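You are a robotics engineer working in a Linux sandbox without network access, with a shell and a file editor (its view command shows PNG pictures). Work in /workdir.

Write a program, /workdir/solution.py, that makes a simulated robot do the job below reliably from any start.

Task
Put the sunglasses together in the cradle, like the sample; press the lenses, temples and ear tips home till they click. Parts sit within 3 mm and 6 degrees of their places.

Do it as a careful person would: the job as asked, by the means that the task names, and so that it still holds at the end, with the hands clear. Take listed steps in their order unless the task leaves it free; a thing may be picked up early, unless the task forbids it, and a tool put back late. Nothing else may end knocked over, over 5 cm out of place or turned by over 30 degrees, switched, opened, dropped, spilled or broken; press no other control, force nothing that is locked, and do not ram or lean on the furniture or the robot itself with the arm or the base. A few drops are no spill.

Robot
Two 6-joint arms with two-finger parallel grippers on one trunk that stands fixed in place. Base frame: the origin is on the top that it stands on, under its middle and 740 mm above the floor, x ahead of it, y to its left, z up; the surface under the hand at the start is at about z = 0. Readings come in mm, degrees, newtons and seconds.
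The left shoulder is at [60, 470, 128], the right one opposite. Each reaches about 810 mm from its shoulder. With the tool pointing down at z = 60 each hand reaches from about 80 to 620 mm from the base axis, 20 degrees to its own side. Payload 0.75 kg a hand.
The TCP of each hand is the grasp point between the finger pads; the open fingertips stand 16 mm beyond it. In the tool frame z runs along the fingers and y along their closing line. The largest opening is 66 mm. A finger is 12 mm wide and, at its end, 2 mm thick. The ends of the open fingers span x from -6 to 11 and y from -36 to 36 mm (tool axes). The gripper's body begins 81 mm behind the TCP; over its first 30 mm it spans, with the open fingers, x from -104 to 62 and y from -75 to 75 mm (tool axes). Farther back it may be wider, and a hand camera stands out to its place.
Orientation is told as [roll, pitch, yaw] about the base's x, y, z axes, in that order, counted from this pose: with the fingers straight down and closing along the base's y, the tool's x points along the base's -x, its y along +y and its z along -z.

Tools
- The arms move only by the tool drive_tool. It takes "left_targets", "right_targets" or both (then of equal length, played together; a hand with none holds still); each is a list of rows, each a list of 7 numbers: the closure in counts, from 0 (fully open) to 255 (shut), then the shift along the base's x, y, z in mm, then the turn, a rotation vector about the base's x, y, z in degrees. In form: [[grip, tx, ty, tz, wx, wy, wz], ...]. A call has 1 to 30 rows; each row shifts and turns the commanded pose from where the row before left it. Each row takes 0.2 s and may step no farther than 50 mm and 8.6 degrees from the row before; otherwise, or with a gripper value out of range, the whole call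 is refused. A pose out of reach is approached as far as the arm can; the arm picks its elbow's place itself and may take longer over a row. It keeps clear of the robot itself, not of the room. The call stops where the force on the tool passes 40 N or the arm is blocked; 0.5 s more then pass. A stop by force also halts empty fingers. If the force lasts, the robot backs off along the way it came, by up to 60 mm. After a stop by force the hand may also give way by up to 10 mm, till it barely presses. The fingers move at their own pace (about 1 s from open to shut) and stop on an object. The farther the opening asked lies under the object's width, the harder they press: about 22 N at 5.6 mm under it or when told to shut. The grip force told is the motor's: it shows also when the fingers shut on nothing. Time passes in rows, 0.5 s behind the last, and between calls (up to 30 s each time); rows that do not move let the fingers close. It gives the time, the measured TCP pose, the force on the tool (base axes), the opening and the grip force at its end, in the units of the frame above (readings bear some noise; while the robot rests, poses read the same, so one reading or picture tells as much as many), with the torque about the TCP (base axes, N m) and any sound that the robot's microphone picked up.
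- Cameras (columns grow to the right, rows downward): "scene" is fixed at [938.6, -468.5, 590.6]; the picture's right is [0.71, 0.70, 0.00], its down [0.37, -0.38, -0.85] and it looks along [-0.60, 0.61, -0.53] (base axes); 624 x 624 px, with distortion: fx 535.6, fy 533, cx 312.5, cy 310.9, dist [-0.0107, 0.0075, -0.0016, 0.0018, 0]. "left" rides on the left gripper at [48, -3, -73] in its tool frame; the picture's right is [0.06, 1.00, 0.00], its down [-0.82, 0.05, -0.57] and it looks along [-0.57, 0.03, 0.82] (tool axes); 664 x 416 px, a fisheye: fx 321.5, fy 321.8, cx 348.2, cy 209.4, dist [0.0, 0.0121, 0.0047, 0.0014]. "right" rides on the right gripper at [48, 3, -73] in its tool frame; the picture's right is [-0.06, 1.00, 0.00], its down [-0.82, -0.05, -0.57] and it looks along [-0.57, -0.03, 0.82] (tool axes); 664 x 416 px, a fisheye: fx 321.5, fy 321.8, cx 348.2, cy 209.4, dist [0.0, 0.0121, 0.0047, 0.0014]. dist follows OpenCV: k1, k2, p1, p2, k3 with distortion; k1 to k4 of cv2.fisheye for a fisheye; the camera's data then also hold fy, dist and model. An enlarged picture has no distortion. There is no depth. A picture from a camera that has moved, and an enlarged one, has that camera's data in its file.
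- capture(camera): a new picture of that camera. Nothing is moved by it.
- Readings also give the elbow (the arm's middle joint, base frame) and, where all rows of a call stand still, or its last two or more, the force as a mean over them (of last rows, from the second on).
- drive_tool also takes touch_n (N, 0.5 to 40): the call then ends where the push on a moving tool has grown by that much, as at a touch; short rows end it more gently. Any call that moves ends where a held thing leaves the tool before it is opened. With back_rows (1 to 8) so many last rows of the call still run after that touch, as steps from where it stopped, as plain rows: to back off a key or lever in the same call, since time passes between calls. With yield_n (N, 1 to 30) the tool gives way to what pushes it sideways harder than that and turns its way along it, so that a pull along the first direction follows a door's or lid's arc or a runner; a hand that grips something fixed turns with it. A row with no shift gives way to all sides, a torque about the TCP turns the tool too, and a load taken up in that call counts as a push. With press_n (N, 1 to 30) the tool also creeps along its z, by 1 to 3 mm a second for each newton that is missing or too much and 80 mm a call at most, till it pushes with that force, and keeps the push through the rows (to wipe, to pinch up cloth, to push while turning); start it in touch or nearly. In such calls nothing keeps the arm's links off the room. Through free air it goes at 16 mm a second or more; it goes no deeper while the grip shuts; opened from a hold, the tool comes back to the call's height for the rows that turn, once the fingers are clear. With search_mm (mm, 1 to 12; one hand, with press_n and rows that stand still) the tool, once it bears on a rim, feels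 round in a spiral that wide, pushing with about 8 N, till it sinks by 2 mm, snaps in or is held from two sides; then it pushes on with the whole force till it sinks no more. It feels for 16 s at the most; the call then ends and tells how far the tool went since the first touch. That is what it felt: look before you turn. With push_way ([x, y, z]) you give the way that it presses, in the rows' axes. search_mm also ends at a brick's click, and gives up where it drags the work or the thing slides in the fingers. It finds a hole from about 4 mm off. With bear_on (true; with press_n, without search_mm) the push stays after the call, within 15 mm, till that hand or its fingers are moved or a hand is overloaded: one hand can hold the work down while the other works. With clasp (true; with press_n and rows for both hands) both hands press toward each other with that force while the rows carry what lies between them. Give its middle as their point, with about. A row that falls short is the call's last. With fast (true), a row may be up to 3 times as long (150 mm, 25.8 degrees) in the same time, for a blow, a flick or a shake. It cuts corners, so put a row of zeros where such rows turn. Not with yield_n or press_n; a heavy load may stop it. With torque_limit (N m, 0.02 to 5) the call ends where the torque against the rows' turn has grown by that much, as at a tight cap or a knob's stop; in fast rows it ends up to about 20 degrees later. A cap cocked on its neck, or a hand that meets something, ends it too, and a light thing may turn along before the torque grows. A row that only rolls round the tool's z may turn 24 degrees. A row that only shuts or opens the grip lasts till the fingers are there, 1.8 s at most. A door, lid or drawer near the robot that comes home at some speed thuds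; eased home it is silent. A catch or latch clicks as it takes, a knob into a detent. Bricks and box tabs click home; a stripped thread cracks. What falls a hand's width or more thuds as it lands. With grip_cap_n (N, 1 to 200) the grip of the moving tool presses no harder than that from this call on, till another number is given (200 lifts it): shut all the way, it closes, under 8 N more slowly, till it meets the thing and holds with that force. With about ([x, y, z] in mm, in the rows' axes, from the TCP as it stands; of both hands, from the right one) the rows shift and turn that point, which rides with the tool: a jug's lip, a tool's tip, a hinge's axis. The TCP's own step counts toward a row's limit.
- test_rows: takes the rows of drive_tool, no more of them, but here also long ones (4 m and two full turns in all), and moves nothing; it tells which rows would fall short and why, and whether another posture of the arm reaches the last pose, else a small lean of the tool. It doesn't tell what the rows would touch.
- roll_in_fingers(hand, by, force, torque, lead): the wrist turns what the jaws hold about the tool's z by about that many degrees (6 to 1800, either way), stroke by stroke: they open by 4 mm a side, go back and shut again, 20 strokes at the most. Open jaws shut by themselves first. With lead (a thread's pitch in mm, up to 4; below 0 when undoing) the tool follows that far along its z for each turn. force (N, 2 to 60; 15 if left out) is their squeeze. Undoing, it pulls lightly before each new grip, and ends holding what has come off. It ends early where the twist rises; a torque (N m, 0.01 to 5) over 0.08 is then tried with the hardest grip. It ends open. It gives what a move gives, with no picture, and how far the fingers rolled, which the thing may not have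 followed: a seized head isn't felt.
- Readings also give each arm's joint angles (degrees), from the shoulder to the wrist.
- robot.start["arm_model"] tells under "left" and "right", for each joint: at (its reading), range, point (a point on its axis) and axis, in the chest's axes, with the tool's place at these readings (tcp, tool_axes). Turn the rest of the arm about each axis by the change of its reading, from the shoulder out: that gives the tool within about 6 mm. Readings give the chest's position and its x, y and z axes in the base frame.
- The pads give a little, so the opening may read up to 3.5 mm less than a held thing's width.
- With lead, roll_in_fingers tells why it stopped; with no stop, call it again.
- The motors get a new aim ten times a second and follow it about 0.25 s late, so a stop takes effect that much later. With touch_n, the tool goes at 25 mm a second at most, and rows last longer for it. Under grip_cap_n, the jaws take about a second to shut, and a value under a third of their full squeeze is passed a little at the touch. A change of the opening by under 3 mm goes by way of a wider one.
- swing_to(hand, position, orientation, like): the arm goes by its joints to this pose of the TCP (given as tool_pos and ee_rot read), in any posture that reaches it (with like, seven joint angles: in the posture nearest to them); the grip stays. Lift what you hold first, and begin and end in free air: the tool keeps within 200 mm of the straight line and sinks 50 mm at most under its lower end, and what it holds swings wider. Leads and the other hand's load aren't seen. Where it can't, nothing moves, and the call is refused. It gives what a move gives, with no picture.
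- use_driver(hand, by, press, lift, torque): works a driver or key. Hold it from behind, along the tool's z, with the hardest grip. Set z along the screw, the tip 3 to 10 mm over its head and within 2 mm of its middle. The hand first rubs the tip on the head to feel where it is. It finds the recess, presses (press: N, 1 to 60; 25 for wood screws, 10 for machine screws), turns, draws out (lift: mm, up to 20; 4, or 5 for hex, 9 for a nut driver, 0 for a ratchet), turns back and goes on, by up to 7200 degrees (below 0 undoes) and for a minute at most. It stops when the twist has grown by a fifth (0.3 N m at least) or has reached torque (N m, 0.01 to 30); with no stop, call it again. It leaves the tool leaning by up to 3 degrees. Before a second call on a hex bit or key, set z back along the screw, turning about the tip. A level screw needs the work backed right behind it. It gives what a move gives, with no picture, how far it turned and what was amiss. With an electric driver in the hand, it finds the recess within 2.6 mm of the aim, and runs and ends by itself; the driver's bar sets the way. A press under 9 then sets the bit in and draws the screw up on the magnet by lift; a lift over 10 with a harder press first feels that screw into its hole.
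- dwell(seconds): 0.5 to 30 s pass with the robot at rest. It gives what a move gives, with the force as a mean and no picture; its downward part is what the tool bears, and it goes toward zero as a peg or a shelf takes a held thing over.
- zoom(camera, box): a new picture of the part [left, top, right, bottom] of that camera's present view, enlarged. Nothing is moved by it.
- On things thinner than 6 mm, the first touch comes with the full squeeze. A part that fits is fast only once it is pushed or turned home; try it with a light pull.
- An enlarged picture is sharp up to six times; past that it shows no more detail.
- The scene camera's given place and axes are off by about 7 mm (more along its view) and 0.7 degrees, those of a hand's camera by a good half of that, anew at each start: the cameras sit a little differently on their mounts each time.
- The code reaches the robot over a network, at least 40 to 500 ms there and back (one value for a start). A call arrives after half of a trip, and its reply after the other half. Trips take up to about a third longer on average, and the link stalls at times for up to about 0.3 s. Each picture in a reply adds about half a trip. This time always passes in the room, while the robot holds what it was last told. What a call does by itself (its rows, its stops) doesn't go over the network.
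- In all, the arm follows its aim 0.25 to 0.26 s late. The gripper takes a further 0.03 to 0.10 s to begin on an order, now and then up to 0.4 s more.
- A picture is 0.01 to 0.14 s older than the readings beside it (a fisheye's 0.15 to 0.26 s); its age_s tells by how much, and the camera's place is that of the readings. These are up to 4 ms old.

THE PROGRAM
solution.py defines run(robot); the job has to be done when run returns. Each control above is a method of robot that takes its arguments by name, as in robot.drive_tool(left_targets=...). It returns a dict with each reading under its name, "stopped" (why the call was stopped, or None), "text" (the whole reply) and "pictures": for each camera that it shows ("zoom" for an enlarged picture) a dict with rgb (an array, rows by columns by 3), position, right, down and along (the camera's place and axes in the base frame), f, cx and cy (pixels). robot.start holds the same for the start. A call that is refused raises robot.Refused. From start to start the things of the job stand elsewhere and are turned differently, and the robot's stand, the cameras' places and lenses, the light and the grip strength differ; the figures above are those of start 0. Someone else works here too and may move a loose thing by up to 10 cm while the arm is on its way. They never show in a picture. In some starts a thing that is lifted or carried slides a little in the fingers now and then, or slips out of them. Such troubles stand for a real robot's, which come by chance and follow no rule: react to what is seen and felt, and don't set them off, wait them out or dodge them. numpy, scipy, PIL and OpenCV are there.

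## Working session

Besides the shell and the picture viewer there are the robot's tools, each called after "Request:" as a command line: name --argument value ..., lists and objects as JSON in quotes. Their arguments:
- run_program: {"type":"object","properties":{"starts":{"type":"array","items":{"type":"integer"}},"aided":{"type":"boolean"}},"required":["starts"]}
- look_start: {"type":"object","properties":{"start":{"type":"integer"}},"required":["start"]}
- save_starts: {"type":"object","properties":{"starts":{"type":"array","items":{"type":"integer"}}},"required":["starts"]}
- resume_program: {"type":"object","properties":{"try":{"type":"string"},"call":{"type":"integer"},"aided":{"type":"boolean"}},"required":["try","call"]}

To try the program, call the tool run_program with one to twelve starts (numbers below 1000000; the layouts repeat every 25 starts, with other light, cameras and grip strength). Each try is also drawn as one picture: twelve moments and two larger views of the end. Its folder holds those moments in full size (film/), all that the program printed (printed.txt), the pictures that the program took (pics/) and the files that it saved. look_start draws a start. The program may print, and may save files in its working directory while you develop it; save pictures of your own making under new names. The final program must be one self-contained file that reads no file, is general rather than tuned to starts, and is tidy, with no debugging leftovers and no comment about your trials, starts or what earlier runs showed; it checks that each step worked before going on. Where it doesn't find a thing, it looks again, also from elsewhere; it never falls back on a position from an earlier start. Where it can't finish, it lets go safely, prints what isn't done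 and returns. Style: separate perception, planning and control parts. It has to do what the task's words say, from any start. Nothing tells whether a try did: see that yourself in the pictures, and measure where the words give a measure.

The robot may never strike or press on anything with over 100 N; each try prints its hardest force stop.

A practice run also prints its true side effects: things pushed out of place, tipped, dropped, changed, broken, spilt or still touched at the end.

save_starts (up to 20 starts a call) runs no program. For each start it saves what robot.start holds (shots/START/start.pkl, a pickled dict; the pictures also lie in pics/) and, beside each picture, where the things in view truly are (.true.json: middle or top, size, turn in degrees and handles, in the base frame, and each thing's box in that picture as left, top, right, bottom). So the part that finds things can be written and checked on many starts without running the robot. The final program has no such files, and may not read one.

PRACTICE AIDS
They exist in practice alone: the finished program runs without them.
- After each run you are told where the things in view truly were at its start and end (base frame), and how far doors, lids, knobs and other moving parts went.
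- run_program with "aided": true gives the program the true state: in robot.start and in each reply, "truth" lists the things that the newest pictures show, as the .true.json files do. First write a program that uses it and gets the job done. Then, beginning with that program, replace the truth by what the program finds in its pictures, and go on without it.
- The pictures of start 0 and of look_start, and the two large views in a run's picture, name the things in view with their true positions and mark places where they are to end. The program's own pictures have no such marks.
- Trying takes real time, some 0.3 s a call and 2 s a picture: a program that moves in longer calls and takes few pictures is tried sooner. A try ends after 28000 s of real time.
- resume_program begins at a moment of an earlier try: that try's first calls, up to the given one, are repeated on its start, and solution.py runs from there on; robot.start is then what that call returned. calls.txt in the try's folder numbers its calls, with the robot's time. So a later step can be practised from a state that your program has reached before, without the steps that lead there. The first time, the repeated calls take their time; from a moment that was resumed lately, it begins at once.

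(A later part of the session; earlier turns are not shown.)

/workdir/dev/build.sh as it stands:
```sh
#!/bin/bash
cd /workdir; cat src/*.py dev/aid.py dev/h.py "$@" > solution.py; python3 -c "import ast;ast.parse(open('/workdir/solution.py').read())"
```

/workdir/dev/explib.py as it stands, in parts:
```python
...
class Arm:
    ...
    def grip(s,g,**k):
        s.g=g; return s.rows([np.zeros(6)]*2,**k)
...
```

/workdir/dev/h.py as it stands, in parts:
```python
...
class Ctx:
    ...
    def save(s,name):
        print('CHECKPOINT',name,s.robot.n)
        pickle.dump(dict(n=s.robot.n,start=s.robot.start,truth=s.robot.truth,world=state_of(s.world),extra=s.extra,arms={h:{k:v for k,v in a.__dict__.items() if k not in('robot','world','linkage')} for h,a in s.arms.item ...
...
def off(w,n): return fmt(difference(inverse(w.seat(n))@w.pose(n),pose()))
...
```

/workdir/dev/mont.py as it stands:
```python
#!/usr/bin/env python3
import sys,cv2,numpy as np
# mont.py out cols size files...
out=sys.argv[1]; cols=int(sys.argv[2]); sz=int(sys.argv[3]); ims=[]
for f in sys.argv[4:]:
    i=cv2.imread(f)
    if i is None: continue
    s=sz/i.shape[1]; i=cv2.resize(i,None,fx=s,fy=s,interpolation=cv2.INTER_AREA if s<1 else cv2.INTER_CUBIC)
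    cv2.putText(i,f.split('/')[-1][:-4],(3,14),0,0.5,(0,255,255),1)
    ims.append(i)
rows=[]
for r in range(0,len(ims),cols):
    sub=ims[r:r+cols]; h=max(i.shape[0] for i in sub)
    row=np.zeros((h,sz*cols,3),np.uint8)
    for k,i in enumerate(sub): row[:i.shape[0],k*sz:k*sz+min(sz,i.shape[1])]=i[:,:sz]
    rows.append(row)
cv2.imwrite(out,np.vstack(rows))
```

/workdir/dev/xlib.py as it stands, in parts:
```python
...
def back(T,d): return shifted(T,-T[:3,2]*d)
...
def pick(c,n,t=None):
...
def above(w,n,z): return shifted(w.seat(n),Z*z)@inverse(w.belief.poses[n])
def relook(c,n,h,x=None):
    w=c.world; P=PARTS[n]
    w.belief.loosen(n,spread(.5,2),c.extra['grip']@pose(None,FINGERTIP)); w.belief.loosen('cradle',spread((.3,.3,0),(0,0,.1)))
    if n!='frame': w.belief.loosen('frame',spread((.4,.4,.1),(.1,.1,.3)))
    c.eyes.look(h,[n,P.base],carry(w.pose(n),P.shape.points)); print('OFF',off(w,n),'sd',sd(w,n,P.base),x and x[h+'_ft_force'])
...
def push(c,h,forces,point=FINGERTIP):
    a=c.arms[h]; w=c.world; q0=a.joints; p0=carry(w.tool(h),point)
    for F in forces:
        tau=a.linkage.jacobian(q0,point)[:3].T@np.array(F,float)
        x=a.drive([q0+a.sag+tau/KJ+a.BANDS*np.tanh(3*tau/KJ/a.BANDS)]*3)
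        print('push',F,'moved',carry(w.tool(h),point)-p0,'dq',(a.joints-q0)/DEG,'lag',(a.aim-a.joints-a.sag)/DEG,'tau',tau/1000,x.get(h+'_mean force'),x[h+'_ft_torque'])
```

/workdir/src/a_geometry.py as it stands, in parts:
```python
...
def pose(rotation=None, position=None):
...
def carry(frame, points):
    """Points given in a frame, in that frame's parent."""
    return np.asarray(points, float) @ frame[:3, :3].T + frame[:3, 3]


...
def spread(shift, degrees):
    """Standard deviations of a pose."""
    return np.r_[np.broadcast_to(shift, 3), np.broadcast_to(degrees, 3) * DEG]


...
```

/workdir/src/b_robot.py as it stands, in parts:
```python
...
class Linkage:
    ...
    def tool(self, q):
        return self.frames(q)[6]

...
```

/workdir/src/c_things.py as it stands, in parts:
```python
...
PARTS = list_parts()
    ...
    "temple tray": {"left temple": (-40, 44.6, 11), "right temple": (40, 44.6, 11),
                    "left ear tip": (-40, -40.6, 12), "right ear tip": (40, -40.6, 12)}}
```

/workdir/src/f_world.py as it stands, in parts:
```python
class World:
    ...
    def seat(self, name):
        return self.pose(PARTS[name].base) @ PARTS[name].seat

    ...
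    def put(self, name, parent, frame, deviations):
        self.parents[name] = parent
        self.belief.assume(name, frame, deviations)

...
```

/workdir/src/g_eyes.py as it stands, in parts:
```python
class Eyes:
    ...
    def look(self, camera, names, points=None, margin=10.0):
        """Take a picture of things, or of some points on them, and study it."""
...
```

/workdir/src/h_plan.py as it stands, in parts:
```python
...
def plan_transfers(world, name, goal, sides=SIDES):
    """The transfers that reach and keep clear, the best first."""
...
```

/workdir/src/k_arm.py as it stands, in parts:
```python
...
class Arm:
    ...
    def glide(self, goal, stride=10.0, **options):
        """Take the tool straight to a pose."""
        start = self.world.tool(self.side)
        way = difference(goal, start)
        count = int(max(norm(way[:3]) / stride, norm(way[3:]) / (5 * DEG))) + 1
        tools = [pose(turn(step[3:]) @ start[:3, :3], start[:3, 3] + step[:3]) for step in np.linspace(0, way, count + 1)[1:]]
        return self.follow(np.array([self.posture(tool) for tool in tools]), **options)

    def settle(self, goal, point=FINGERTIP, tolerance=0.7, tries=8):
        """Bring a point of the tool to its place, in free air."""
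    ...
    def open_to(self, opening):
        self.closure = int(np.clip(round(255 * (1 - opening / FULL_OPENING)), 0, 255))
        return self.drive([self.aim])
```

Request:
resume_program --try "013_start19" --call 104 --aided true

```text
start 19: the program ran to its end; ended at 170 s after 62 calls; force stops 0; side effects: sun temple left is still touched; picture: runs/014_start19/film.png
truly, at the start (base frame, mm): frame cradle middle [277.0, -45.0, 11.0], turned -163.0 degrees; sunglasses frame middle [443.0, -30.0, 7.0], turned 112.0 degrees; left tinted lens middle [305.0, -211.0, 19.0], turned 96.0 degrees; right tinted lens middle [315.0, -299.0, 19.0], turned 96.0 degrees; left temple middle [346.0, 231.0, 62.0], turned 83.0 degrees; right temple middle [355.0, 309.0, 62.0], turned 83.0 degrees; ear tip middle [438.0, 220.0, 41.0], turned 83.0 degrees; ear tip middle [447.0, 299.0, 41.0], turned 83.0 degrees; job tray middle [395.0, 265.0, 14.0], turned 83.0 degrees; job tray middle [266.0, -260.0, 8.0], turned 96.0 degrees; mounted sample middle [117.0, 160.0, 90.0], turned 116.0 degrees
truly, at the end (base frame, mm): frame cradle middle [277.0, -45.0, 11.0], turned -163.0 degrees; sunglasses frame middle [276.0, -45.0, 21.0], turned -163.0 degrees; left tinted lens middle [310.0, -35.0, 19.0], turned -163.0 degrees; right tinted lens middle [315.0, -299.0, 19.0], turned 96.0 degrees; left temple middle [344.0, -35.0, 71.0], turned -163.0 degrees; right temple middle [355.0, 309.0, 62.0], turned 83.0 degrees; ear tip middle [438.0, 220.0, 41.0], turned 83.0 degrees; ear tip middle [447.0, 299.0, 41.0], turned 83.0 degrees; job tray middle [266.0, -260.0, 8.0], turned 96.0 degrees; mounted sample middle [117.0, 160.0, 90.0], turned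 116.0 degrees; job tray middle [395.0, 265.0, 14.0], turned 83.0 degrees
 look left: frame 0.86 n247 [5.55 0.55 4.69] [ 0.3 -1.7  1.3]
  [134] look left: left temple 0.81 n155 [-2.61 -0.71 -1.6 ] [-0.   1.   0.1]
[0.41 0.77 0.9 ] [0.4 0.2 0.8]
  [138] look left: left temple 0.86 n217 [ 0.35 -0.45  0.02] [-0.4  0.1  0.2]
[0.24 0.39 0.26] [0.3 0.2 0.6]
   settle [ 0.8  -1.53 -0.78] [-0.25  0.57  0.43 -0.12 -0.06 -0.35] [-0.11 -0.58 -0.74 -0.02 -0.01 -0.23]
      step [ 4.82 -4.15  2.81]
   settle [-0.15  0.05  0.32] [-0.24  0.56 -0.46 -0.06  0.14 -0.37] [-0.11 -0.59 -0.78 -0.02  0.12 -0.26]
  [142] look left: left temple 0.92 n238 [0.1  0.01 0.53] [0.3 0.  0.2]
width 5.3 32.5
  [145] look left: left temple 0.78 n232 [-0.52 -0.25  0.27] [-0.1 -0.1  0.2]
in hand [-0.62  0.14 -0.9 ] [ 0.4 -0.3  0. ]
  [148] look left: left temple 0.80 n230 [-0.   -0.87 -0.03] [-0.7  0.1 -0.2]
in hand [-0.66  0.77 -0.85] [ 1.  -0.4  0.2]
  [151] look left: left temple 0.89 n185 [-0.02 -0.11 -0.01] [-0.1  0.2 -0.3]; frame 0.94 n125 [-0.1   0.08  0.23] [-0.2 -0.2 -0. ]
in hand [-0.69  0.8  -0.85] [ 1.1 -0.6  0.5]
CHECKPOINT holding left temple 151
  [153] look left: left temple 0.77 n227 [-0.19  0.08  0.4 ] [0.9 0.1 0.9]
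   settle [1.73 0.91 2.94] [ 0.25  0.57  0.43 -0.12 -0.06  0.35] [ 0.02 -0.91 -0.76  0.16  0.21 -0.28]
      step [ 3.69 -2.16  8.27]
   settle [-0.57 -1.1   0.56] [ 0.2   0.57 -0.49 -0.04  0.08  0.31] [-0.05 -0.91 -0.86  0.16  0.23 -0.28]
      step [-4.74 -1.9  -0.36]
   settle [-0.8  -0.57  0.25] [-0.28  0.34 -0.24  0.05 -0.11 -0.17] [-0.09 -0.91 -0.57  0.16  0.15 -0.28]
      step [-0.94  0.25  1.14]
   settle [-0.55  0.01  0.74] [-0.26  0.09 -0.13  0.04  0.01 -0.22] [-0.11 -0.91 -0.57  0.16  0.25 -0.28]
      step [ 0.2  -0.31  0.82]
   settle [-0.01  0.02  0.65] [-0.23  0.2  -0.44  0.07  0.12 -0.25] [-0.11 -0.91 -0.58  0.16  0.34 -0.13]
  [160] look left: left temple 0.90 n211 [ 0.07 -0.23 -0.22] [-0.6  0.  -0.7]; frame 0.95 n77 [0.08 0.   0.02] [-0.  0. -0.]
OFF [ 0.29 -0.26  9.34] [-1.4 -0.4 -0.6] sd [0.25 0.47 0.37] [0.5 0.3 0.7] None
CHECKPOINT over 160
  [163] look left: left temple 0.91 n206 [ 0.07 -0.27 -0.05] [-0.3 -0.  -0.4]; frame 0.88 n69 [ 0.19 -0.84 -0.01] [-0.1 -0.  -0.2]
OFF [ 0.27 -0.98  1.35] [-0.9  0.  -0.1] sd [0.25 0.68 0.34] [0.7 0.3 0.8] [6.1, -8.1, 3.6]
  [164] EXTRA ['heard: snap'] None
  [166] look left: left temple 0.91 n203 [ 0.04 -0.29 -0.02] [-0.2 -0.1  0. ]; frame 0.88 n58 [-0.26 -0.13  0.12] [-0.1 -0.  -0.1]
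OFF [ 0.08 -1.65  0.29] [-0.5 -0.1 -0.1] sd [0.24 0.75 0.33] [0.7 0.3 0.8] [3.6, -8.4, 3.4]
```

```bash
cd /workdir; cat runs/014_start19/printed.txt | head -40; python3 dev/mont.py /tmp/m.jpg 5 310 $(ls runs/014_start19/ov_*.jpg)
```

```text
  [106] look right: left lens 0.75 n220 [ 0.22 -0.12  1.24] [-1.1  0.1  0.3]; frame 0.90 n326 [ 0.16 -0.03  0.19] [-0.1  0.2  0. ]
[-0.03 -0.07  1.79] [-1.   0.   0.3]
   settle [ 1.68 -0.53 -4.13] [ 0.25  0.57  0.43 -0.12 -0.06  0.35] [-0.01 -0.8  -0.67 -0.13  0.23  0.16]
      step [7.32 0.96 0.38]
   settle [0.78 0.6  0.8 ] [-0.26  0.59 -0.55 -0.1   0.14 -0.27] [-0.02 -0.77 -0.85 -0.13  0.35  0.27]
tip z over lens seat [-2.71  0.06  6.61]
push (0, 0, -1) moved [-0.93 -1.36 -0.67] dq [ 0.04  0.04  0.07 -0.07  0.31  0.08] lag [-0.04  0.37  0.2  -0.05 -0.32 -0.09] tau [ 0.    0.5   0.28 -0.01 -0.   -0.  ] [-3.03, -5.26, 1.21] [0.06, -0.03, 0.02]
push (0, 0, -2) moved [-0.16 -1.23 -0.96] dq [ 0.04  0.05  0.1  -0.24  0.13  0.11] lag [-0.04  0.63  0.37  0.06 -0.15 -0.11] tau [ 0.    1.    0.56 -0.02 -0.   -0.  ] [-1.21, -1.61, 3.08] [0.11, -0.01, 0.02]
  [113] EXTRA ['heard: snap'] None
push (0, 0, -4) moved [-0.39 -1.37 -1.77] dq [ 0.04  0.18  0.05 -0.19  0.21  0.1 ] lag [-0.04  0.81  0.65 -0.06 -0.25 -0.11] tau [ 0.    2.01  1.13 -0.05 -0.01 -0.  ] [-2.54, -3.96, 5.42] [0.1, -0.04, -0.04]
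push (0, 0, -6) moved [-0.39 -1.37 -1.77] dq [ 0.04  0.18  0.05 -0.19  0.21  0.1 ] lag [-0.04  1.04  0.81 -0.13 -0.27 -0.11] tau [ 0.    3.01  1.69 -0.07 -0.01 -0.  ] [-0.08, 0.92, 10.12] [-0.11, 0.07, -0.01]
push (0, 0, -8) moved [-0.39 -1.38 -1.86] dq [ 0.04  0.19  0.05 -0.19  0.21  0.1 ] lag [-0.04  1.25  0.95 -0.2  -0.27 -0.12] tau [ 0.    4.02  2.25 -0.09 -0.01 -0.  ] [-0.51, -0.13, 11.38] [-0.04, 0.04, 0.02]
push (0, 0, -10) moved [-0.4  -1.38 -1.86] dq [ 0.04  0.19  0.05 -0.2   0.21  0.05] lag [-0.04  1.47  1.09 -0.25 -0.28 -0.08] tau [ 0.    5.02  2.82 -0.11 -0.02 -0.  ] [-1.9, -1.99, 12.64] [0.04, 0.01, -0.01]
push (0, 0, -12) moved [-0.4  -1.38 -1.86] dq [ 0.04  0.19  0.05 -0.2   0.21  0.05] lag [-0.04  1.68  1.24 -0.31 -0.29 -0.08] tau [ 0.    6.02  3.38 -0.14 -0.02 -0.  ] [0.58, 1.81, 16.42] [-0.13, 0.1, -0.01]
push (0, 0, -15) moved [-0.36 -1.37 -1.97] dq [ 0.07  0.16  0.13 -0.28  0.1   0.08] lag [-0.07  2.04  1.37 -0.33 -0.2  -0.11] tau [ 0.    7.53  4.22 -0.17 -0.02 -0.  ] [0.25, 1.19, 18.19] [0.08, -0.01, 0.02]
push (0, 0, -18) moved [-0.34 -1.41 -1.95] dq [ 0.12  0.26 -0.06 -0.41  0.32  0.07] lag [-0.12  2.27  1.76 -0.3  -0.43 -0.12] tau [ 0.    9.03  5.07 -0.21 -0.03 -0.  ] [-2.75, -3.19, 19.66] [0.02, 0.0, 0.01]
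push (0, 0, -21) moved [-0.33 -1.33 -2.04] dq [ 0.14  0.27 -0.07 -0.45  0.31  0.09] lag [-0.14  2.58  1.99 -0.36 -0.42 -0.14] tau [ 0.   10.54  5.91 -0.24 -0.03 -0.  ] [0.4, 2.1, 24.39] [-0.14, 0.14, 0.02]
push (0, 0, -25) moved [-0.35 -1.33 -2.02] dq [ 0.23  0.26 -0.05 -0.66  0.3   0.12] lag [-0.23  3.02  2.26 -0.28 -0.42 -0.18] tau [ 0.   12.55  7.04 -0.29 -0.04 -0.  ] [-1.23, 0.19, 27.27] [-0.13, 0.16, 0.02]
push (0, 0, -10) moved [-0.35 -1.33 -1.9 ] dq [ 0.23  0.24 -0.04 -0.66  0.29  0.22] lag [-0.23  1.42  1.18  0.21 -0.36 -0.24] tau [ 0.    5.02  2.82 -0.11 -0.02 -0.  ] [1.33, 2.59, 14.63] [-0.08, 0.08, 0.14]
push (0, 0, -1) moved [-0.38 -1.5  -1.64] dq [ 0.17  0.16  0.06 -0.54  0.24  0.27] lag [-0.17  0.25  0.21  0.43 -0.25 -0.27] tau [ 0.    0.5   0.28 -0.01 -0.   -0.  ] [-0.5, -0.18, 3.55] [0.07, -0.06, 0.08]
tip z over lens seat [-1.91  1.38  4.96]
  [126] look right: left lens 0.89 n176 [0.86 0.07 1.48] [ 0.6 -3.7 -0.6]; frame 0.89 n214 [-0.18  0.54 -0.01] [-0.1  0.1 -0.1]
[ 0.67 -0.59  2.95] [-0.4 -3.6 -0.1]
PICK left temple left [[-0.0, -1.0, 0.0, -0.0], [-0.97, 0.0, 0.26, -0.8], [-0.26, 0.0, -0.97, 35.8], [0.0, 0.0, 0.0, 1.0]]
  [131] look left: frame 0.86 n247 [5.55 0.55 4.69] [ 0.3 -1.7  1.3]
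  [134] look left: left temple 0.81 n155 [-2.61 -0.71 -1.6 ] [-0.   1.   0.1]
[0.41 0.77 0.9 ] [0.4 0.2 0.8]
  [138] look left: left temple 0.86 n217 [ 0.35 -0.45  0.02] [-0.4  0.1  0.2]
[0.24 0.39 0.26] [0.3 0.2 0.6]
   settle [ 0.8  -1.53 -0.78] [-0.25  0.57  0.43 -0.12 -0.06 -0.35] [-0.11 -0.58 -0.74 -0.02 -0.01 -0.23]
      step [ 4.82 -4.15  2.81]
   settle [-0.15  0.05  0.32] [-0.24  0.56 -0.46 -0.06  0.14 -0.37] [-0.11 -0.59 -0.78 -0.02  0.12 -0.26]
  [142] look left: left temple 0.92 n238 [0.1  0.01 0.53] [0.3 0.  0.2]
width 5.3 32.5
  [145] look left: left temple 0.78 n232 [-0.52 -0.25  0.27] [-0.1 -0.1  0.2]
in hand [-0.62  0.14 -0.9 ] [ 0.4 -0.3  0. ]
  [148] look left: left temple 0.80 n230 [-0.   -0.87 -0.03] [-0.7  0.1 -0.2]
in hand [-0.66  0.77 -0.85] [ 1.  -0.4  0.2]
  [151] look left: left temple 0.89 n185 [-0.02 -0.11 -0.01] [-0.1  0.2 -0.3]; frame 0.94 n125 [-0.1   0.08  0.23] [-0.2 -0.2 -0. ]
in hand [-0.69  0.8  -0.85] [ 1.1 -0.6  0.5]
```

View /tmp/m.jpg

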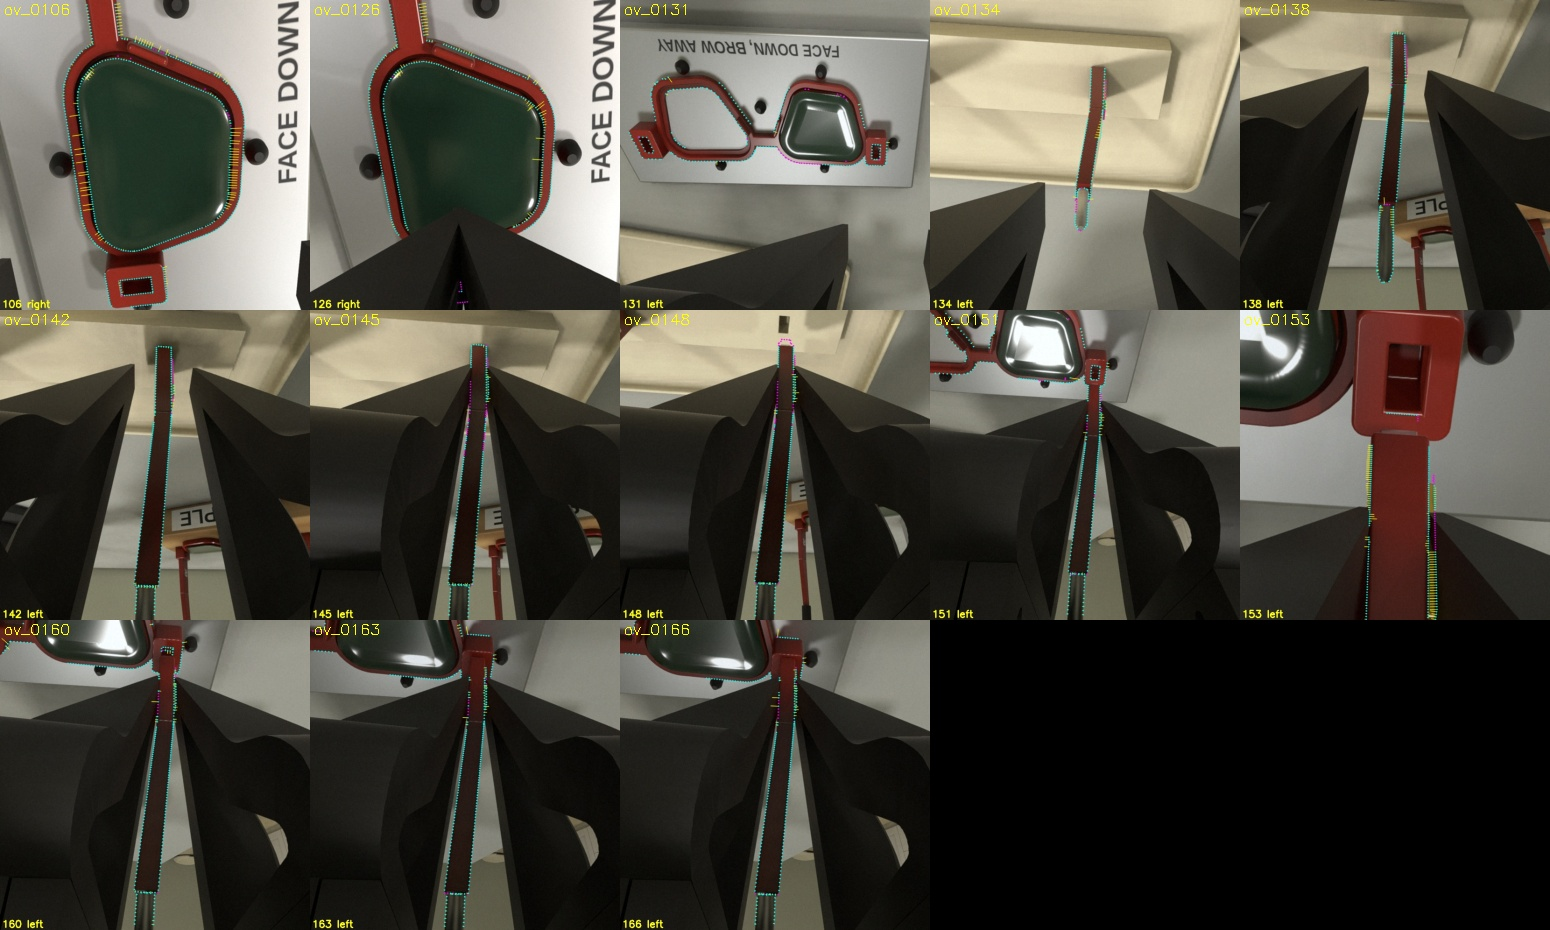

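```bash
cd /workdir
cat > dev/x2.py <<'E'
CK='/workdir/runs/014_start19/ck_160.pkl'
def main(c):
    w,e,A,r=c.world,c.eyes,c.arms,c.robot; h='left'; a=A[h]; n='left temple'
    def finish(n):
        P=PARTS[n]; nose=w.belief.poses[n][:3,3]
        x=a.glide(above(w,n,3),2); print(off(w,n))
        x=a.glide(above(w,n,1),2); print(off(w,n))
        push(c,h,[(0,0,-f) for f in (2,4,6,9,12,-2,-4,-6,0)],nose); relook(c,n,h); print({k:v for k,v in r.log[-3][3].items() if 'left' not in k and 'right' not in k and k!='truth'})
        a.open_to(c.extra['width']+16); w.put(n,P.base,P.seat,spread(.4,1))
        a.glide(back(w.tool(h),c.extra['retreat'])); e.look(h,[n,P.base],carry(w.pose(n),P.shape.points),20); print(off(w,n))
    finish(n)
    for n in ('right temple','left ear tip'):
        t=next(t for t in plan_transfers(w,n,w.seat(n)) if t.grip.tool[2,0]<-.4)
        pick(c,n,t); h=t.side; a=A[h]; P=PARTS[n]
        e.look('scene',[n],carry(w.pose(n),[[0,0,4]]),35)
        e.look(h,[n],carry(w.pose(n),[[0,0,4]]),12)
        a.settle(above(w,n,P.depth+3),w.belief.poses[n][:3,3],np.array([.5,.5,2])); relook(c,n,h)
        c.save('over')
        finish(n)
    c.save('end')
E
dev/build.sh dev/xlib.py dev/x2.py
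```

```text
(no output)
```

Request:
resume_program --try "014_start19" --call 160 --aided true

```text
start 19: the program ran to its end; ended at 184 s after 17 calls; force stops 0; side effects: none; picture: runs/015_start19/film.png
truly, at the start (base frame, mm): frame cradle middle [277.0, -45.0, 11.0], turned -163.0 degrees; sunglasses frame middle [443.0, -30.0, 7.0], turned 112.0 degrees; left tinted lens middle [305.0, -211.0, 19.0], turned 96.0 degrees; right tinted lens middle [315.0, -299.0, 19.0], turned 96.0 degrees; left temple middle [346.0, 231.0, 62.0], turned 83.0 degrees; right temple middle [355.0, 309.0, 62.0], turned 83.0 degrees; ear tip middle [438.0, 220.0, 41.0], turned 83.0 degrees; ear tip middle [447.0, 299.0, 41.0], turned 83.0 degrees; job tray middle [395.0, 265.0, 14.0], turned 83.0 degrees; job tray middle [266.0, -260.0, 8.0], turned 96.0 degrees; mounted sample middle [117.0, 160.0, 90.0], turned 116.0 degrees
truly, at the end (base frame, mm): frame cradle middle [277.0, -45.0, 11.0], turned -163.0 degrees; sunglasses frame middle [276.0, -44.0, 21.0], turned -163.0 degrees; left tinted lens middle [309.0, -34.0, 19.0], turned -163.0 degrees; right tinted lens middle [315.0, -299.0, 19.0], turned 96.0 degrees; left temple middle [344.0, -35.0, 71.0], turned -163.0 degrees; right temple middle [355.0, 309.0, 62.0], turned 83.0 degrees; ear tip middle [438.0, 220.0, 41.0], turned 83.0 degrees; ear tip middle [447.0, 299.0, 41.0], turned 83.0 degrees; mounted sample middle [117.0, 160.0, 90.0], turned 116.0 degrees; job tray middle [266.0, -260.0, 8.0], turned 96.0 degrees; job tray middle [395.0, 265.0, 14.0], turned 83.0 degrees
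3 -0.01  0.13  0.02] lag [-0.04  0.77  0.4   0.26  0.09  0.  ] tau [0.   1.16 0.69 0.05 0.1  0.  ] [-0.44, 0.28, 5.51] [-0.15, 0.05, 0.09]
push (0, 0, -4) moved [-0.64  2.21 -0.58] dq [ 0.02 -0.01  0.04  0.12  0.51  0.02] lag [-0.02  1.08  0.73  0.27 -0.14  0.03] tau [0.   2.31 1.37 0.09 0.21 0.  ] [-1.09, 0.92, 7.43] [-0.18, 0.01, 0.12]
push (0, 0, -6) moved [-0.58  2.12 -0.59] dq [ 0.01 -0.07  0.17  0.15  0.35  0.01] lag [-0.01  1.39  0.78  0.37  0.19  0.06] tau [0.   3.47 2.06 0.14 0.31 0.  ] [3.4, -6.19, 11.38] [-0.05, 0.15, 0.11]
push (0, 0, -9) moved [-0.49  2.22 -0.65] dq [-0.08 -0.22  0.46  0.43  0.02  0.  ] lag [0.08 1.91 0.75 0.29 0.75 0.11] tau [0.   5.2  3.09 0.21 0.46 0.01] [1.94, -3.73, 13.26] [-0.26, -0.04, 0.07]
push (0, 0, -12) moved [-0.41  2.32 -0.71] dq [-0.2  -0.22  0.45  0.8   0.03 -0.1 ] lag [0.2  2.29 1.02 0.12 0.98 0.25] tau [0.   6.93 4.11 0.28 0.62 0.01] [-0.25, -0.21, 14.31] [-0.32, -0.02, 0.06]
push (0, 0, 2) moved [-0.19 -0.6   1.74] dq [-0.16 -0.2   0.04  0.33 -0.09 -0.26] lag [ 0.16 -0.55 -0.57 -0.58 -0.13  0.24] tau [ 0.   -1.16 -0.69 -0.05 -0.1  -0.  ] [-0.13, 1.91, -1.53] [0.18, -0.07, -0.02]
push (0, 0, 4) moved [-0.09 -1.4   4.31] dq [-0.17 -0.22 -0.41  0.28  0.33 -0.28] lag [ 0.17 -0.84 -0.36 -0.67 -0.71  0.23] tau [ 0.   -2.31 -1.37 -0.09 -0.21 -0.  ] [-1.82, 4.43, -2.72] [0.04, -0.17, -0.04]
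push (0, 0, 6) moved [ 0.27 -2.56  4.9 ] dq [-0.11 -0.22 -0.46  0.01  0.11 -0.18] lag [ 0.11 -1.1  -0.49 -0.53 -0.65  0.1 ] tau [ 0.   -3.47 -2.06 -0.14 -0.31 -0.  ] [-0.34, 2.32, -2.28] [0.08, -0.04, -0.02]
push (0, 0, 0) moved [-0.34  0.79  0.61] dq [-0.04 -0.24  0.31  0.13 -0.09 -0.19] lag [ 0.04  0.24 -0.31 -0.13  0.09  0.19] tau [0. 0. 0. 0. 0. 0.] [3.12, -4.42, 1.16] [0.1, 0.03, 0.01]
  [173] look left: left temple 0.92 n205 [ 0.08 -0.42  0.  ] [-0.5 -0.1 -0.3]; frame 0.84 n62 [-0.1  -0.66  0.12] [ 0.   0.1 -0. ]
OFF [ 0.11 -2.1   1.17] [-0.9 -0.  -0.3] sd [0.27 0.69 0.37] [0.7 0.3 0.8] None
{'stopped': None, 't': 177.5, 'chest position': [0.1, 0.1, 128.0], 'chest axes': [[1.0, 0.0, 0.0], [0.0, 1.0, 0.0], [0.0, 0.0, 1.0]]}
  [177] look left: left temple 0.68 n148 [-0.05 -0.44  0.09] [ 0.3 -0.   0.4]; frame 0.73 n108 [-0.08 -0.65  0.22] [-0. -0. -0.]
[-0.03 -0.12 -0.01] [ 0.1 -0.1  0.2]
Traceback (most recent call last):
  File "solution.py", line 1179, in run
    try: main(c)
         ~~~~^^^
  File "solution.py", line 1249, in main
    t=next(t for t in plan_transfers(w,n,w.seat(n)) if t.grip.tool[2,0]<-.4)
StopIteration
```

```bash
cd /workdir; cat runs/015_start19/printed.txt | grep -v " step " | cut -c1-220; python3 dev/mont.py /tmp/m.jpg 6 260 $(ls runs/015_start19/ov_*.jpg)
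```

```text
[ 0.03 -1.79  1.29] [-0.8  0.2  0.1]
  [162] EXTRA ['heard: snap'] None
[-0.07 -1.21  0.86] [-0.4  0.1 -0.1]
push (0, 0, -2) moved [-0.26  1.2  -0.6 ] dq [ 0.04 -0.03  0.13 -0.01  0.13  0.02] lag [-0.04  0.77  0.4   0.26  0.09  0.  ] tau [0.   1.16 0.69 0.05 0.1  0.  ] [-0.44, 0.28, 5.51] [-0.15, 0.05, 0.09]
push (0, 0, -4) moved [-0.64  2.21 -0.58] dq [ 0.02 -0.01  0.04  0.12  0.51  0.02] lag [-0.02  1.08  0.73  0.27 -0.14  0.03] tau [0.   2.31 1.37 0.09 0.21 0.  ] [-1.09, 0.92, 7.43] [-0.18, 0.01, 0.12]
push (0, 0, -6) moved [-0.58  2.12 -0.59] dq [ 0.01 -0.07  0.17  0.15  0.35  0.01] lag [-0.01  1.39  0.78  0.37  0.19  0.06] tau [0.   3.47 2.06 0.14 0.31 0.  ] [3.4, -6.19, 11.38] [-0.05, 0.15, 0.11]
push (0, 0, -9) moved [-0.49  2.22 -0.65] dq [-0.08 -0.22  0.46  0.43  0.02  0.  ] lag [0.08 1.91 0.75 0.29 0.75 0.11] tau [0.   5.2  3.09 0.21 0.46 0.01] [1.94, -3.73, 13.26] [-0.26, -0.04, 0.07]
push (0, 0, -12) moved [-0.41  2.32 -0.71] dq [-0.2  -0.22  0.45  0.8   0.03 -0.1 ] lag [0.2  2.29 1.02 0.12 0.98 0.25] tau [0.   6.93 4.11 0.28 0.62 0.01] [-0.25, -0.21, 14.31] [-0.32, -0.02, 0.06]
push (0, 0, 2) moved [-0.19 -0.6   1.74] dq [-0.16 -0.2   0.04  0.33 -0.09 -0.26] lag [ 0.16 -0.55 -0.57 -0.58 -0.13  0.24] tau [ 0.   -1.16 -0.69 -0.05 -0.1  -0.  ] [-0.13, 1.91, -1.53] [0.18, -0.07, -0.02]
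push (0, 0, 4) moved [-0.09 -1.4   4.31] dq [-0.17 -0.22 -0.41  0.28  0.33 -0.28] lag [ 0.17 -0.84 -0.36 -0.67 -0.71  0.23] tau [ 0.   -2.31 -1.37 -0.09 -0.21 -0.  ] [-1.82, 4.43, -2.72] [0.04, -0.17, -0.04]
push (0, 0, 6) moved [ 0.27 -2.56  4.9 ] dq [-0.11 -0.22 -0.46  0.01  0.11 -0.18] lag [ 0.11 -1.1  -0.49 -0.53 -0.65  0.1 ] tau [ 0.   -3.47 -2.06 -0.14 -0.31 -0.  ] [-0.34, 2.32, -2.28] [0.08, -0.04, -0.02]
push (0, 0, 0) moved [-0.34  0.79  0.61] dq [-0.04 -0.24  0.31  0.13 -0.09 -0.19] lag [ 0.04  0.24 -0.31 -0.13  0.09  0.19] tau [0. 0. 0. 0. 0. 0.] [3.12, -4.42, 1.16] [0.1, 0.03, 0.01]
  [173] look left: left temple 0.92 n205 [ 0.08 -0.42  0.  ] [-0.5 -0.1 -0.3]; frame 0.84 n62 [-0.1  -0.66  0.12] [ 0.   0.1 -0. ]
OFF [ 0.11 -2.1   1.17] [-0.9 -0.  -0.3] sd [0.27 0.69 0.37] [0.7 0.3 0.8] None
{'stopped': None, 't': 177.5, 'chest position': [0.1, 0.1, 128.0], 'chest axes': [[1.0, 0.0, 0.0], [0.0, 1.0, 0.0], [0.0, 0.0, 1.0]]}
  [177] look left: left temple 0.68 n148 [-0.05 -0.44  0.09] [ 0.3 -0.   0.4]; frame 0.73 n108 [-0.08 -0.65  0.22] [-0. -0. -0.]
[-0.03 -0.12 -0.01] [ 0.1 -0.1  0.2]
Traceback (most recent call last):
  File "solution.py", line 1179, in run
    try: main(c)
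         ~~~~^^^
  File "solution.py", line 1249, in main
    t=next(t for t in plan_transfers(w,n,w.seat(n)) if t.grip.tool[2,0]<-.4)
StopIteration
```

View /tmp/m.jpg

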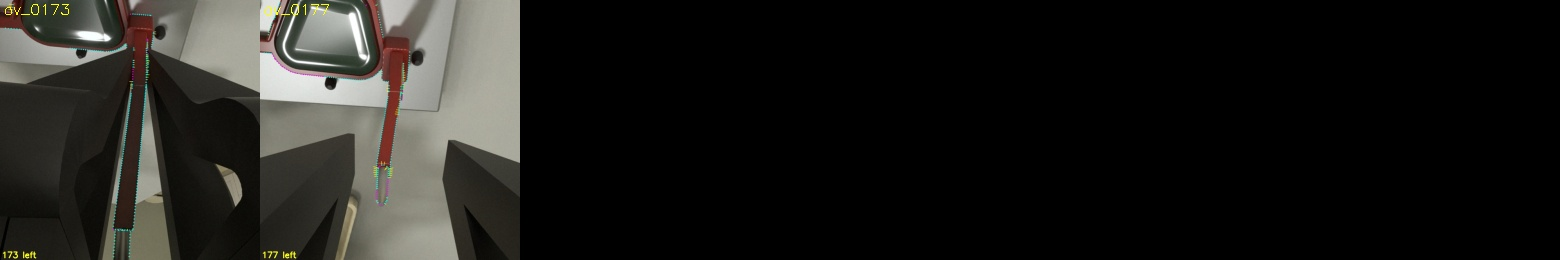

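```bash
cd /workdir; wc -l src/*.py dev/*.py; cat src/a_geometry.py src/a_shape.py
```

```text
   108 src/a_geometry.py
    94 src/a_shape.py
    85 src/b_robot.py
   133 src/c_things.py
   210 src/d_edges.py
    65 src/e_belief.py
    88 src/f_world.py
    62 src/g_eyes.py
   149 src/h_plan.py
   111 src/k_arm.py
    22 dev/aid.py
    83 dev/b_robot_old.py
    54 dev/ba.py
    77 dev/ctl0.py
   128 dev/d_edges_old.py
    39 dev/e1.py
    26 dev/e2.py
    37 dev/e3.py
    43 dev/explib.py
    69 dev/fitlib.py
    62 dev/h.py
    35 dev/kin.py
    21 dev/lib1.py
    29 dev/lib2.py
    17 dev/mont.py
    20 dev/plot.py
    42 dev/shapes0.py
    36 dev/shapes1.py
    12 dev/x1.py
    20 dev/x2.py
    47 dev/xlib.py
  2024 total
import functools
import itertools
from dataclasses import dataclass

import cv2
import numpy as np
from scipy.spatial import ConvexHull
from scipy.spatial.transform import Rotation

# ======================================================================================
# Geometry. Lengths are in mm, angles in radians, poses are 4 x 4 matrices.
# ======================================================================================

DEG = np.pi / 180
X, Y, Z = np.eye(3)


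def turn(vector):
    """Rotation matrix of a rotation vector."""
    return cv2.Rodrigues(np.asarray(vector, float))[0]


def turn_vector(matrix):
    """Rotation vector of a rotation matrix."""
    skew = np.array([matrix[2, 1] - matrix[1, 2], matrix[0, 2] - matrix[2, 0], matrix[1, 0] - matrix[0, 1]]) / 2
    sine, cosine = norm(skew), (matrix[0, 0] + matrix[1, 1] + matrix[2, 2] - 1) / 2
    if cosine < -0.9:
        return Rotation.from_matrix(matrix[:3, :3]).as_rotvec()
    return skew if sine < 1e-9 else skew * np.arctan2(sine, cosine) / sine


def pose(rotation=None, position=None):
    result = np.eye(4)
    if rotation is not None:
        result[:3, :3] = rotation
    if position is not None:
        result[:3, 3] = position
    return result


def flat_pose(x, y, z, yaw):
    return pose(turn(Z * yaw), (x, y, z))


def inverse(frame):
    return pose(frame[:3, :3].T, -frame[:3, :3].T @ frame[:3, 3])


def carry(frame, points):
    """Points given in a frame, in that frame's parent."""
    return np.asarray(points, float) @ frame[:3, :3].T + frame[:3, 3]


def shifted(frame, shift):
    return pose(frame[:3, :3], frame[:3, 3] + shift)


def nudged(frame, twist):
    """The frame shifted and turned along its own axes."""
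    return frame @ pose(turn(twist[3:]), twist[:3])


def difference(goal, frame):
    """Shift and turn, in the parent's axes, that take a frame to a goal."""
    return np.r_[goal[:3, 3] - frame[:3, 3], turn_vector(goal[:3, :3] @ frame[:3, :3].T)]


def adjoint(frame):
    """Takes a small shift and turn along a frame's own axes to its parent's."""
    result = np.zeros((6, 6))
    result[:3, :3] = result[3:, 3:] = frame[:3, :3]
    x, y, z = frame[:3, 3]
    result[:3, 3:] = np.array([[0, -z, y], [z, 0, -x], [-y, x, 0]]) @ frame[:3, :3]
    return result


def spread(shift, degrees):
    """Standard deviations of a pose."""
    return np.r_[np.broadcast_to(shift, 3), np.broadcast_to(degrees, 3) * DEG]


def norm(vector):
    return float(np.sqrt(np.dot(vector, vector)))


def unit(vectors):
    return vectors / np.maximum(np.linalg.norm(vectors, axis=-1, keepdims=True), 1e-12)


def facing(direction):
    """Some axes whose z runs along a direction."""
    along = unit(direction)
    across = unit(np.cross(along, np.eye(3)[np.abs(along).argmin()]))
    return np.c_[across, np.cross(along, across), along]


def wrapped(angle):
    return (angle + np.pi) % (2 * np.pi) - np.pi


def yaw_of(frame):
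    return np.arctan2(frame[1, 0], frame[0, 0])


def tilt_of(frame):
    return np.arccos(np.clip(frame[2, 2], -1, 1))


PLAIN, RED, GREEN, GOLD, BLACK, STEEL, STROKE, HOLLOW = range(8)


class Shape:
    """A body made of convex solids, each given as its corners and its colour."""

    def __init__(self, solids):
        self.solids = list(solids)
        self.points = np.vstack([corners for corners, _ in solids])
        self.colours = np.array([colour for _, colour in solids])
        self.centres = np.array([(corners.min(0) + corners.max(0)) / 2 for corners, _ in solids])
        self.radii = np.array([norm(np.ptp(corners, axis=0)) / 2 for corners, _ in solids])
        planes, ends, sides, owners, first = [], [], [], [], 0
        for number, (corners, _) in enumerate(solids):
            hull = ConvexHull(corners)
            faces = np.c_[np.repeat(np.arange(hull.nsimplex), 3), hull.neighbors.ravel()]
            normals = hull.equations[faces, :3]
            sharp = (faces[:, 0] < faces[:, 1]) & (normals.prod(1).sum(1) < 0.99999)
            ends.append(first + hull.simplices[:, [1, 2, 2, 0, 0, 1]].reshape(-1, 2)[sharp])
            sides.append(normals[sharp])
            owners += [number] * sharp.sum()
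            planes.append(np.unique(hull.equations.round(5), axis=0))
            first += len(corners)
        self.planes = np.array([np.resize(rows, (max(map(len, planes)), 4)) for rows in planes], np.float32)
        self.edge_ends, self.edge_sides, self.edge_owners = np.vstack(ends), np.vstack(sides), np.array(owners)

    def cloud(self):
        """Points along the edges, some 3 mm apart."""
        ends = self.points[self.edge_ends]
        points = np.vstack([np.linspace(first, last, int(norm(last - first) / 3) + 2) for first, last in ends])
        points = points[np.argsort(-points[:, 2])]
        return points[np.unique(np.round(points / 2.5), axis=0, return_index=True)[1]]

    def distances(self, points):
        """How far at least each point is from the body."""
        return (self.planes[..., :3] @ points.T.astype(np.float32) + self.planes[..., 3:]).max(1).min(0)

    def hits(self, eye, rays):
        """The rays that meet a solid, that solid, and how far from the eye."""
        offsets = self.centres - eye
        ray, solid = np.nonzero((offsets ** 2).sum(1) - (rays @ offsets.T) ** 2 < self.radii ** 2)
        closing = 1e-9 - (self.planes[solid, :, :3] @ rays[ray, :, None].astype(np.float32))[..., 0]
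        crossing = (self.planes @ np.r_[eye, 1].astype(np.float32))[solid] / closing
        enter = np.where(closing > 0, crossing, 0).max(1)
        hit = enter < np.where(closing < 0, crossing, np.inf).min(1)
        return ray[hit], solid[hit], enter[hit]


def box(x, y, z):
    return np.array([(a, b, c) for a in x for b in y for c in z], float)


def stack(*layers):
    """Corners of the solid through flat outlines, each given with its height."""
    return np.vstack([np.c_[outline, np.full(len(outline), height)] for outline, height in layers])


def disc(x, y, radius, corners=16):
    angles = np.arange(corners) * 2 * np.pi / corners
    return np.c_[x + radius * np.cos(angles), y + radius * np.sin(angles)]


def rounded(centres, radius, corners=7):
    """Outline at a distance round a convex polygon."""
    sides = np.roll(centres, -1, 0) - centres
    last = np.arctan2(-sides[:, 0], sides[:, 1])
    first = np.roll(last, 1)
    angles = first[:, None] + ((last - first) % (2 * np.pi))[:, None] * np.linspace(0, 1, corners)
    return (np.array(centres)[:, None] + radius * np.stack([np.cos(angles), np.sin(angles)], -1)).reshape(-1, 2)


def oblong(x, y, half_x, half_y, radius=0.0):
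    corners = np.array([(1, 1), (-1, 1), (-1, -1), (1, -1)]) * (half_x - radius, half_y - radius) + (x, y)
    return rounded(corners, radius, 4) if radius else corners


def ring(inner, outer, bottom, top, colour):
    pieces = [np.vstack([inner[[i - 1, i]], outer[[i - 1, i]]]) for i in range(len(inner))]
    return [(stack((piece, bottom), (piece, top)), colour) for piece in pieces]


def mirrored(solids):
    return [(corners * (-1, 1, 1), colour) for corners, colour in solids]


def paired(solids):
    return solids + mirrored(solids)


def moved(frame, solids):
    return [(carry(frame, corners), colour) for corners, colour in solids]
```

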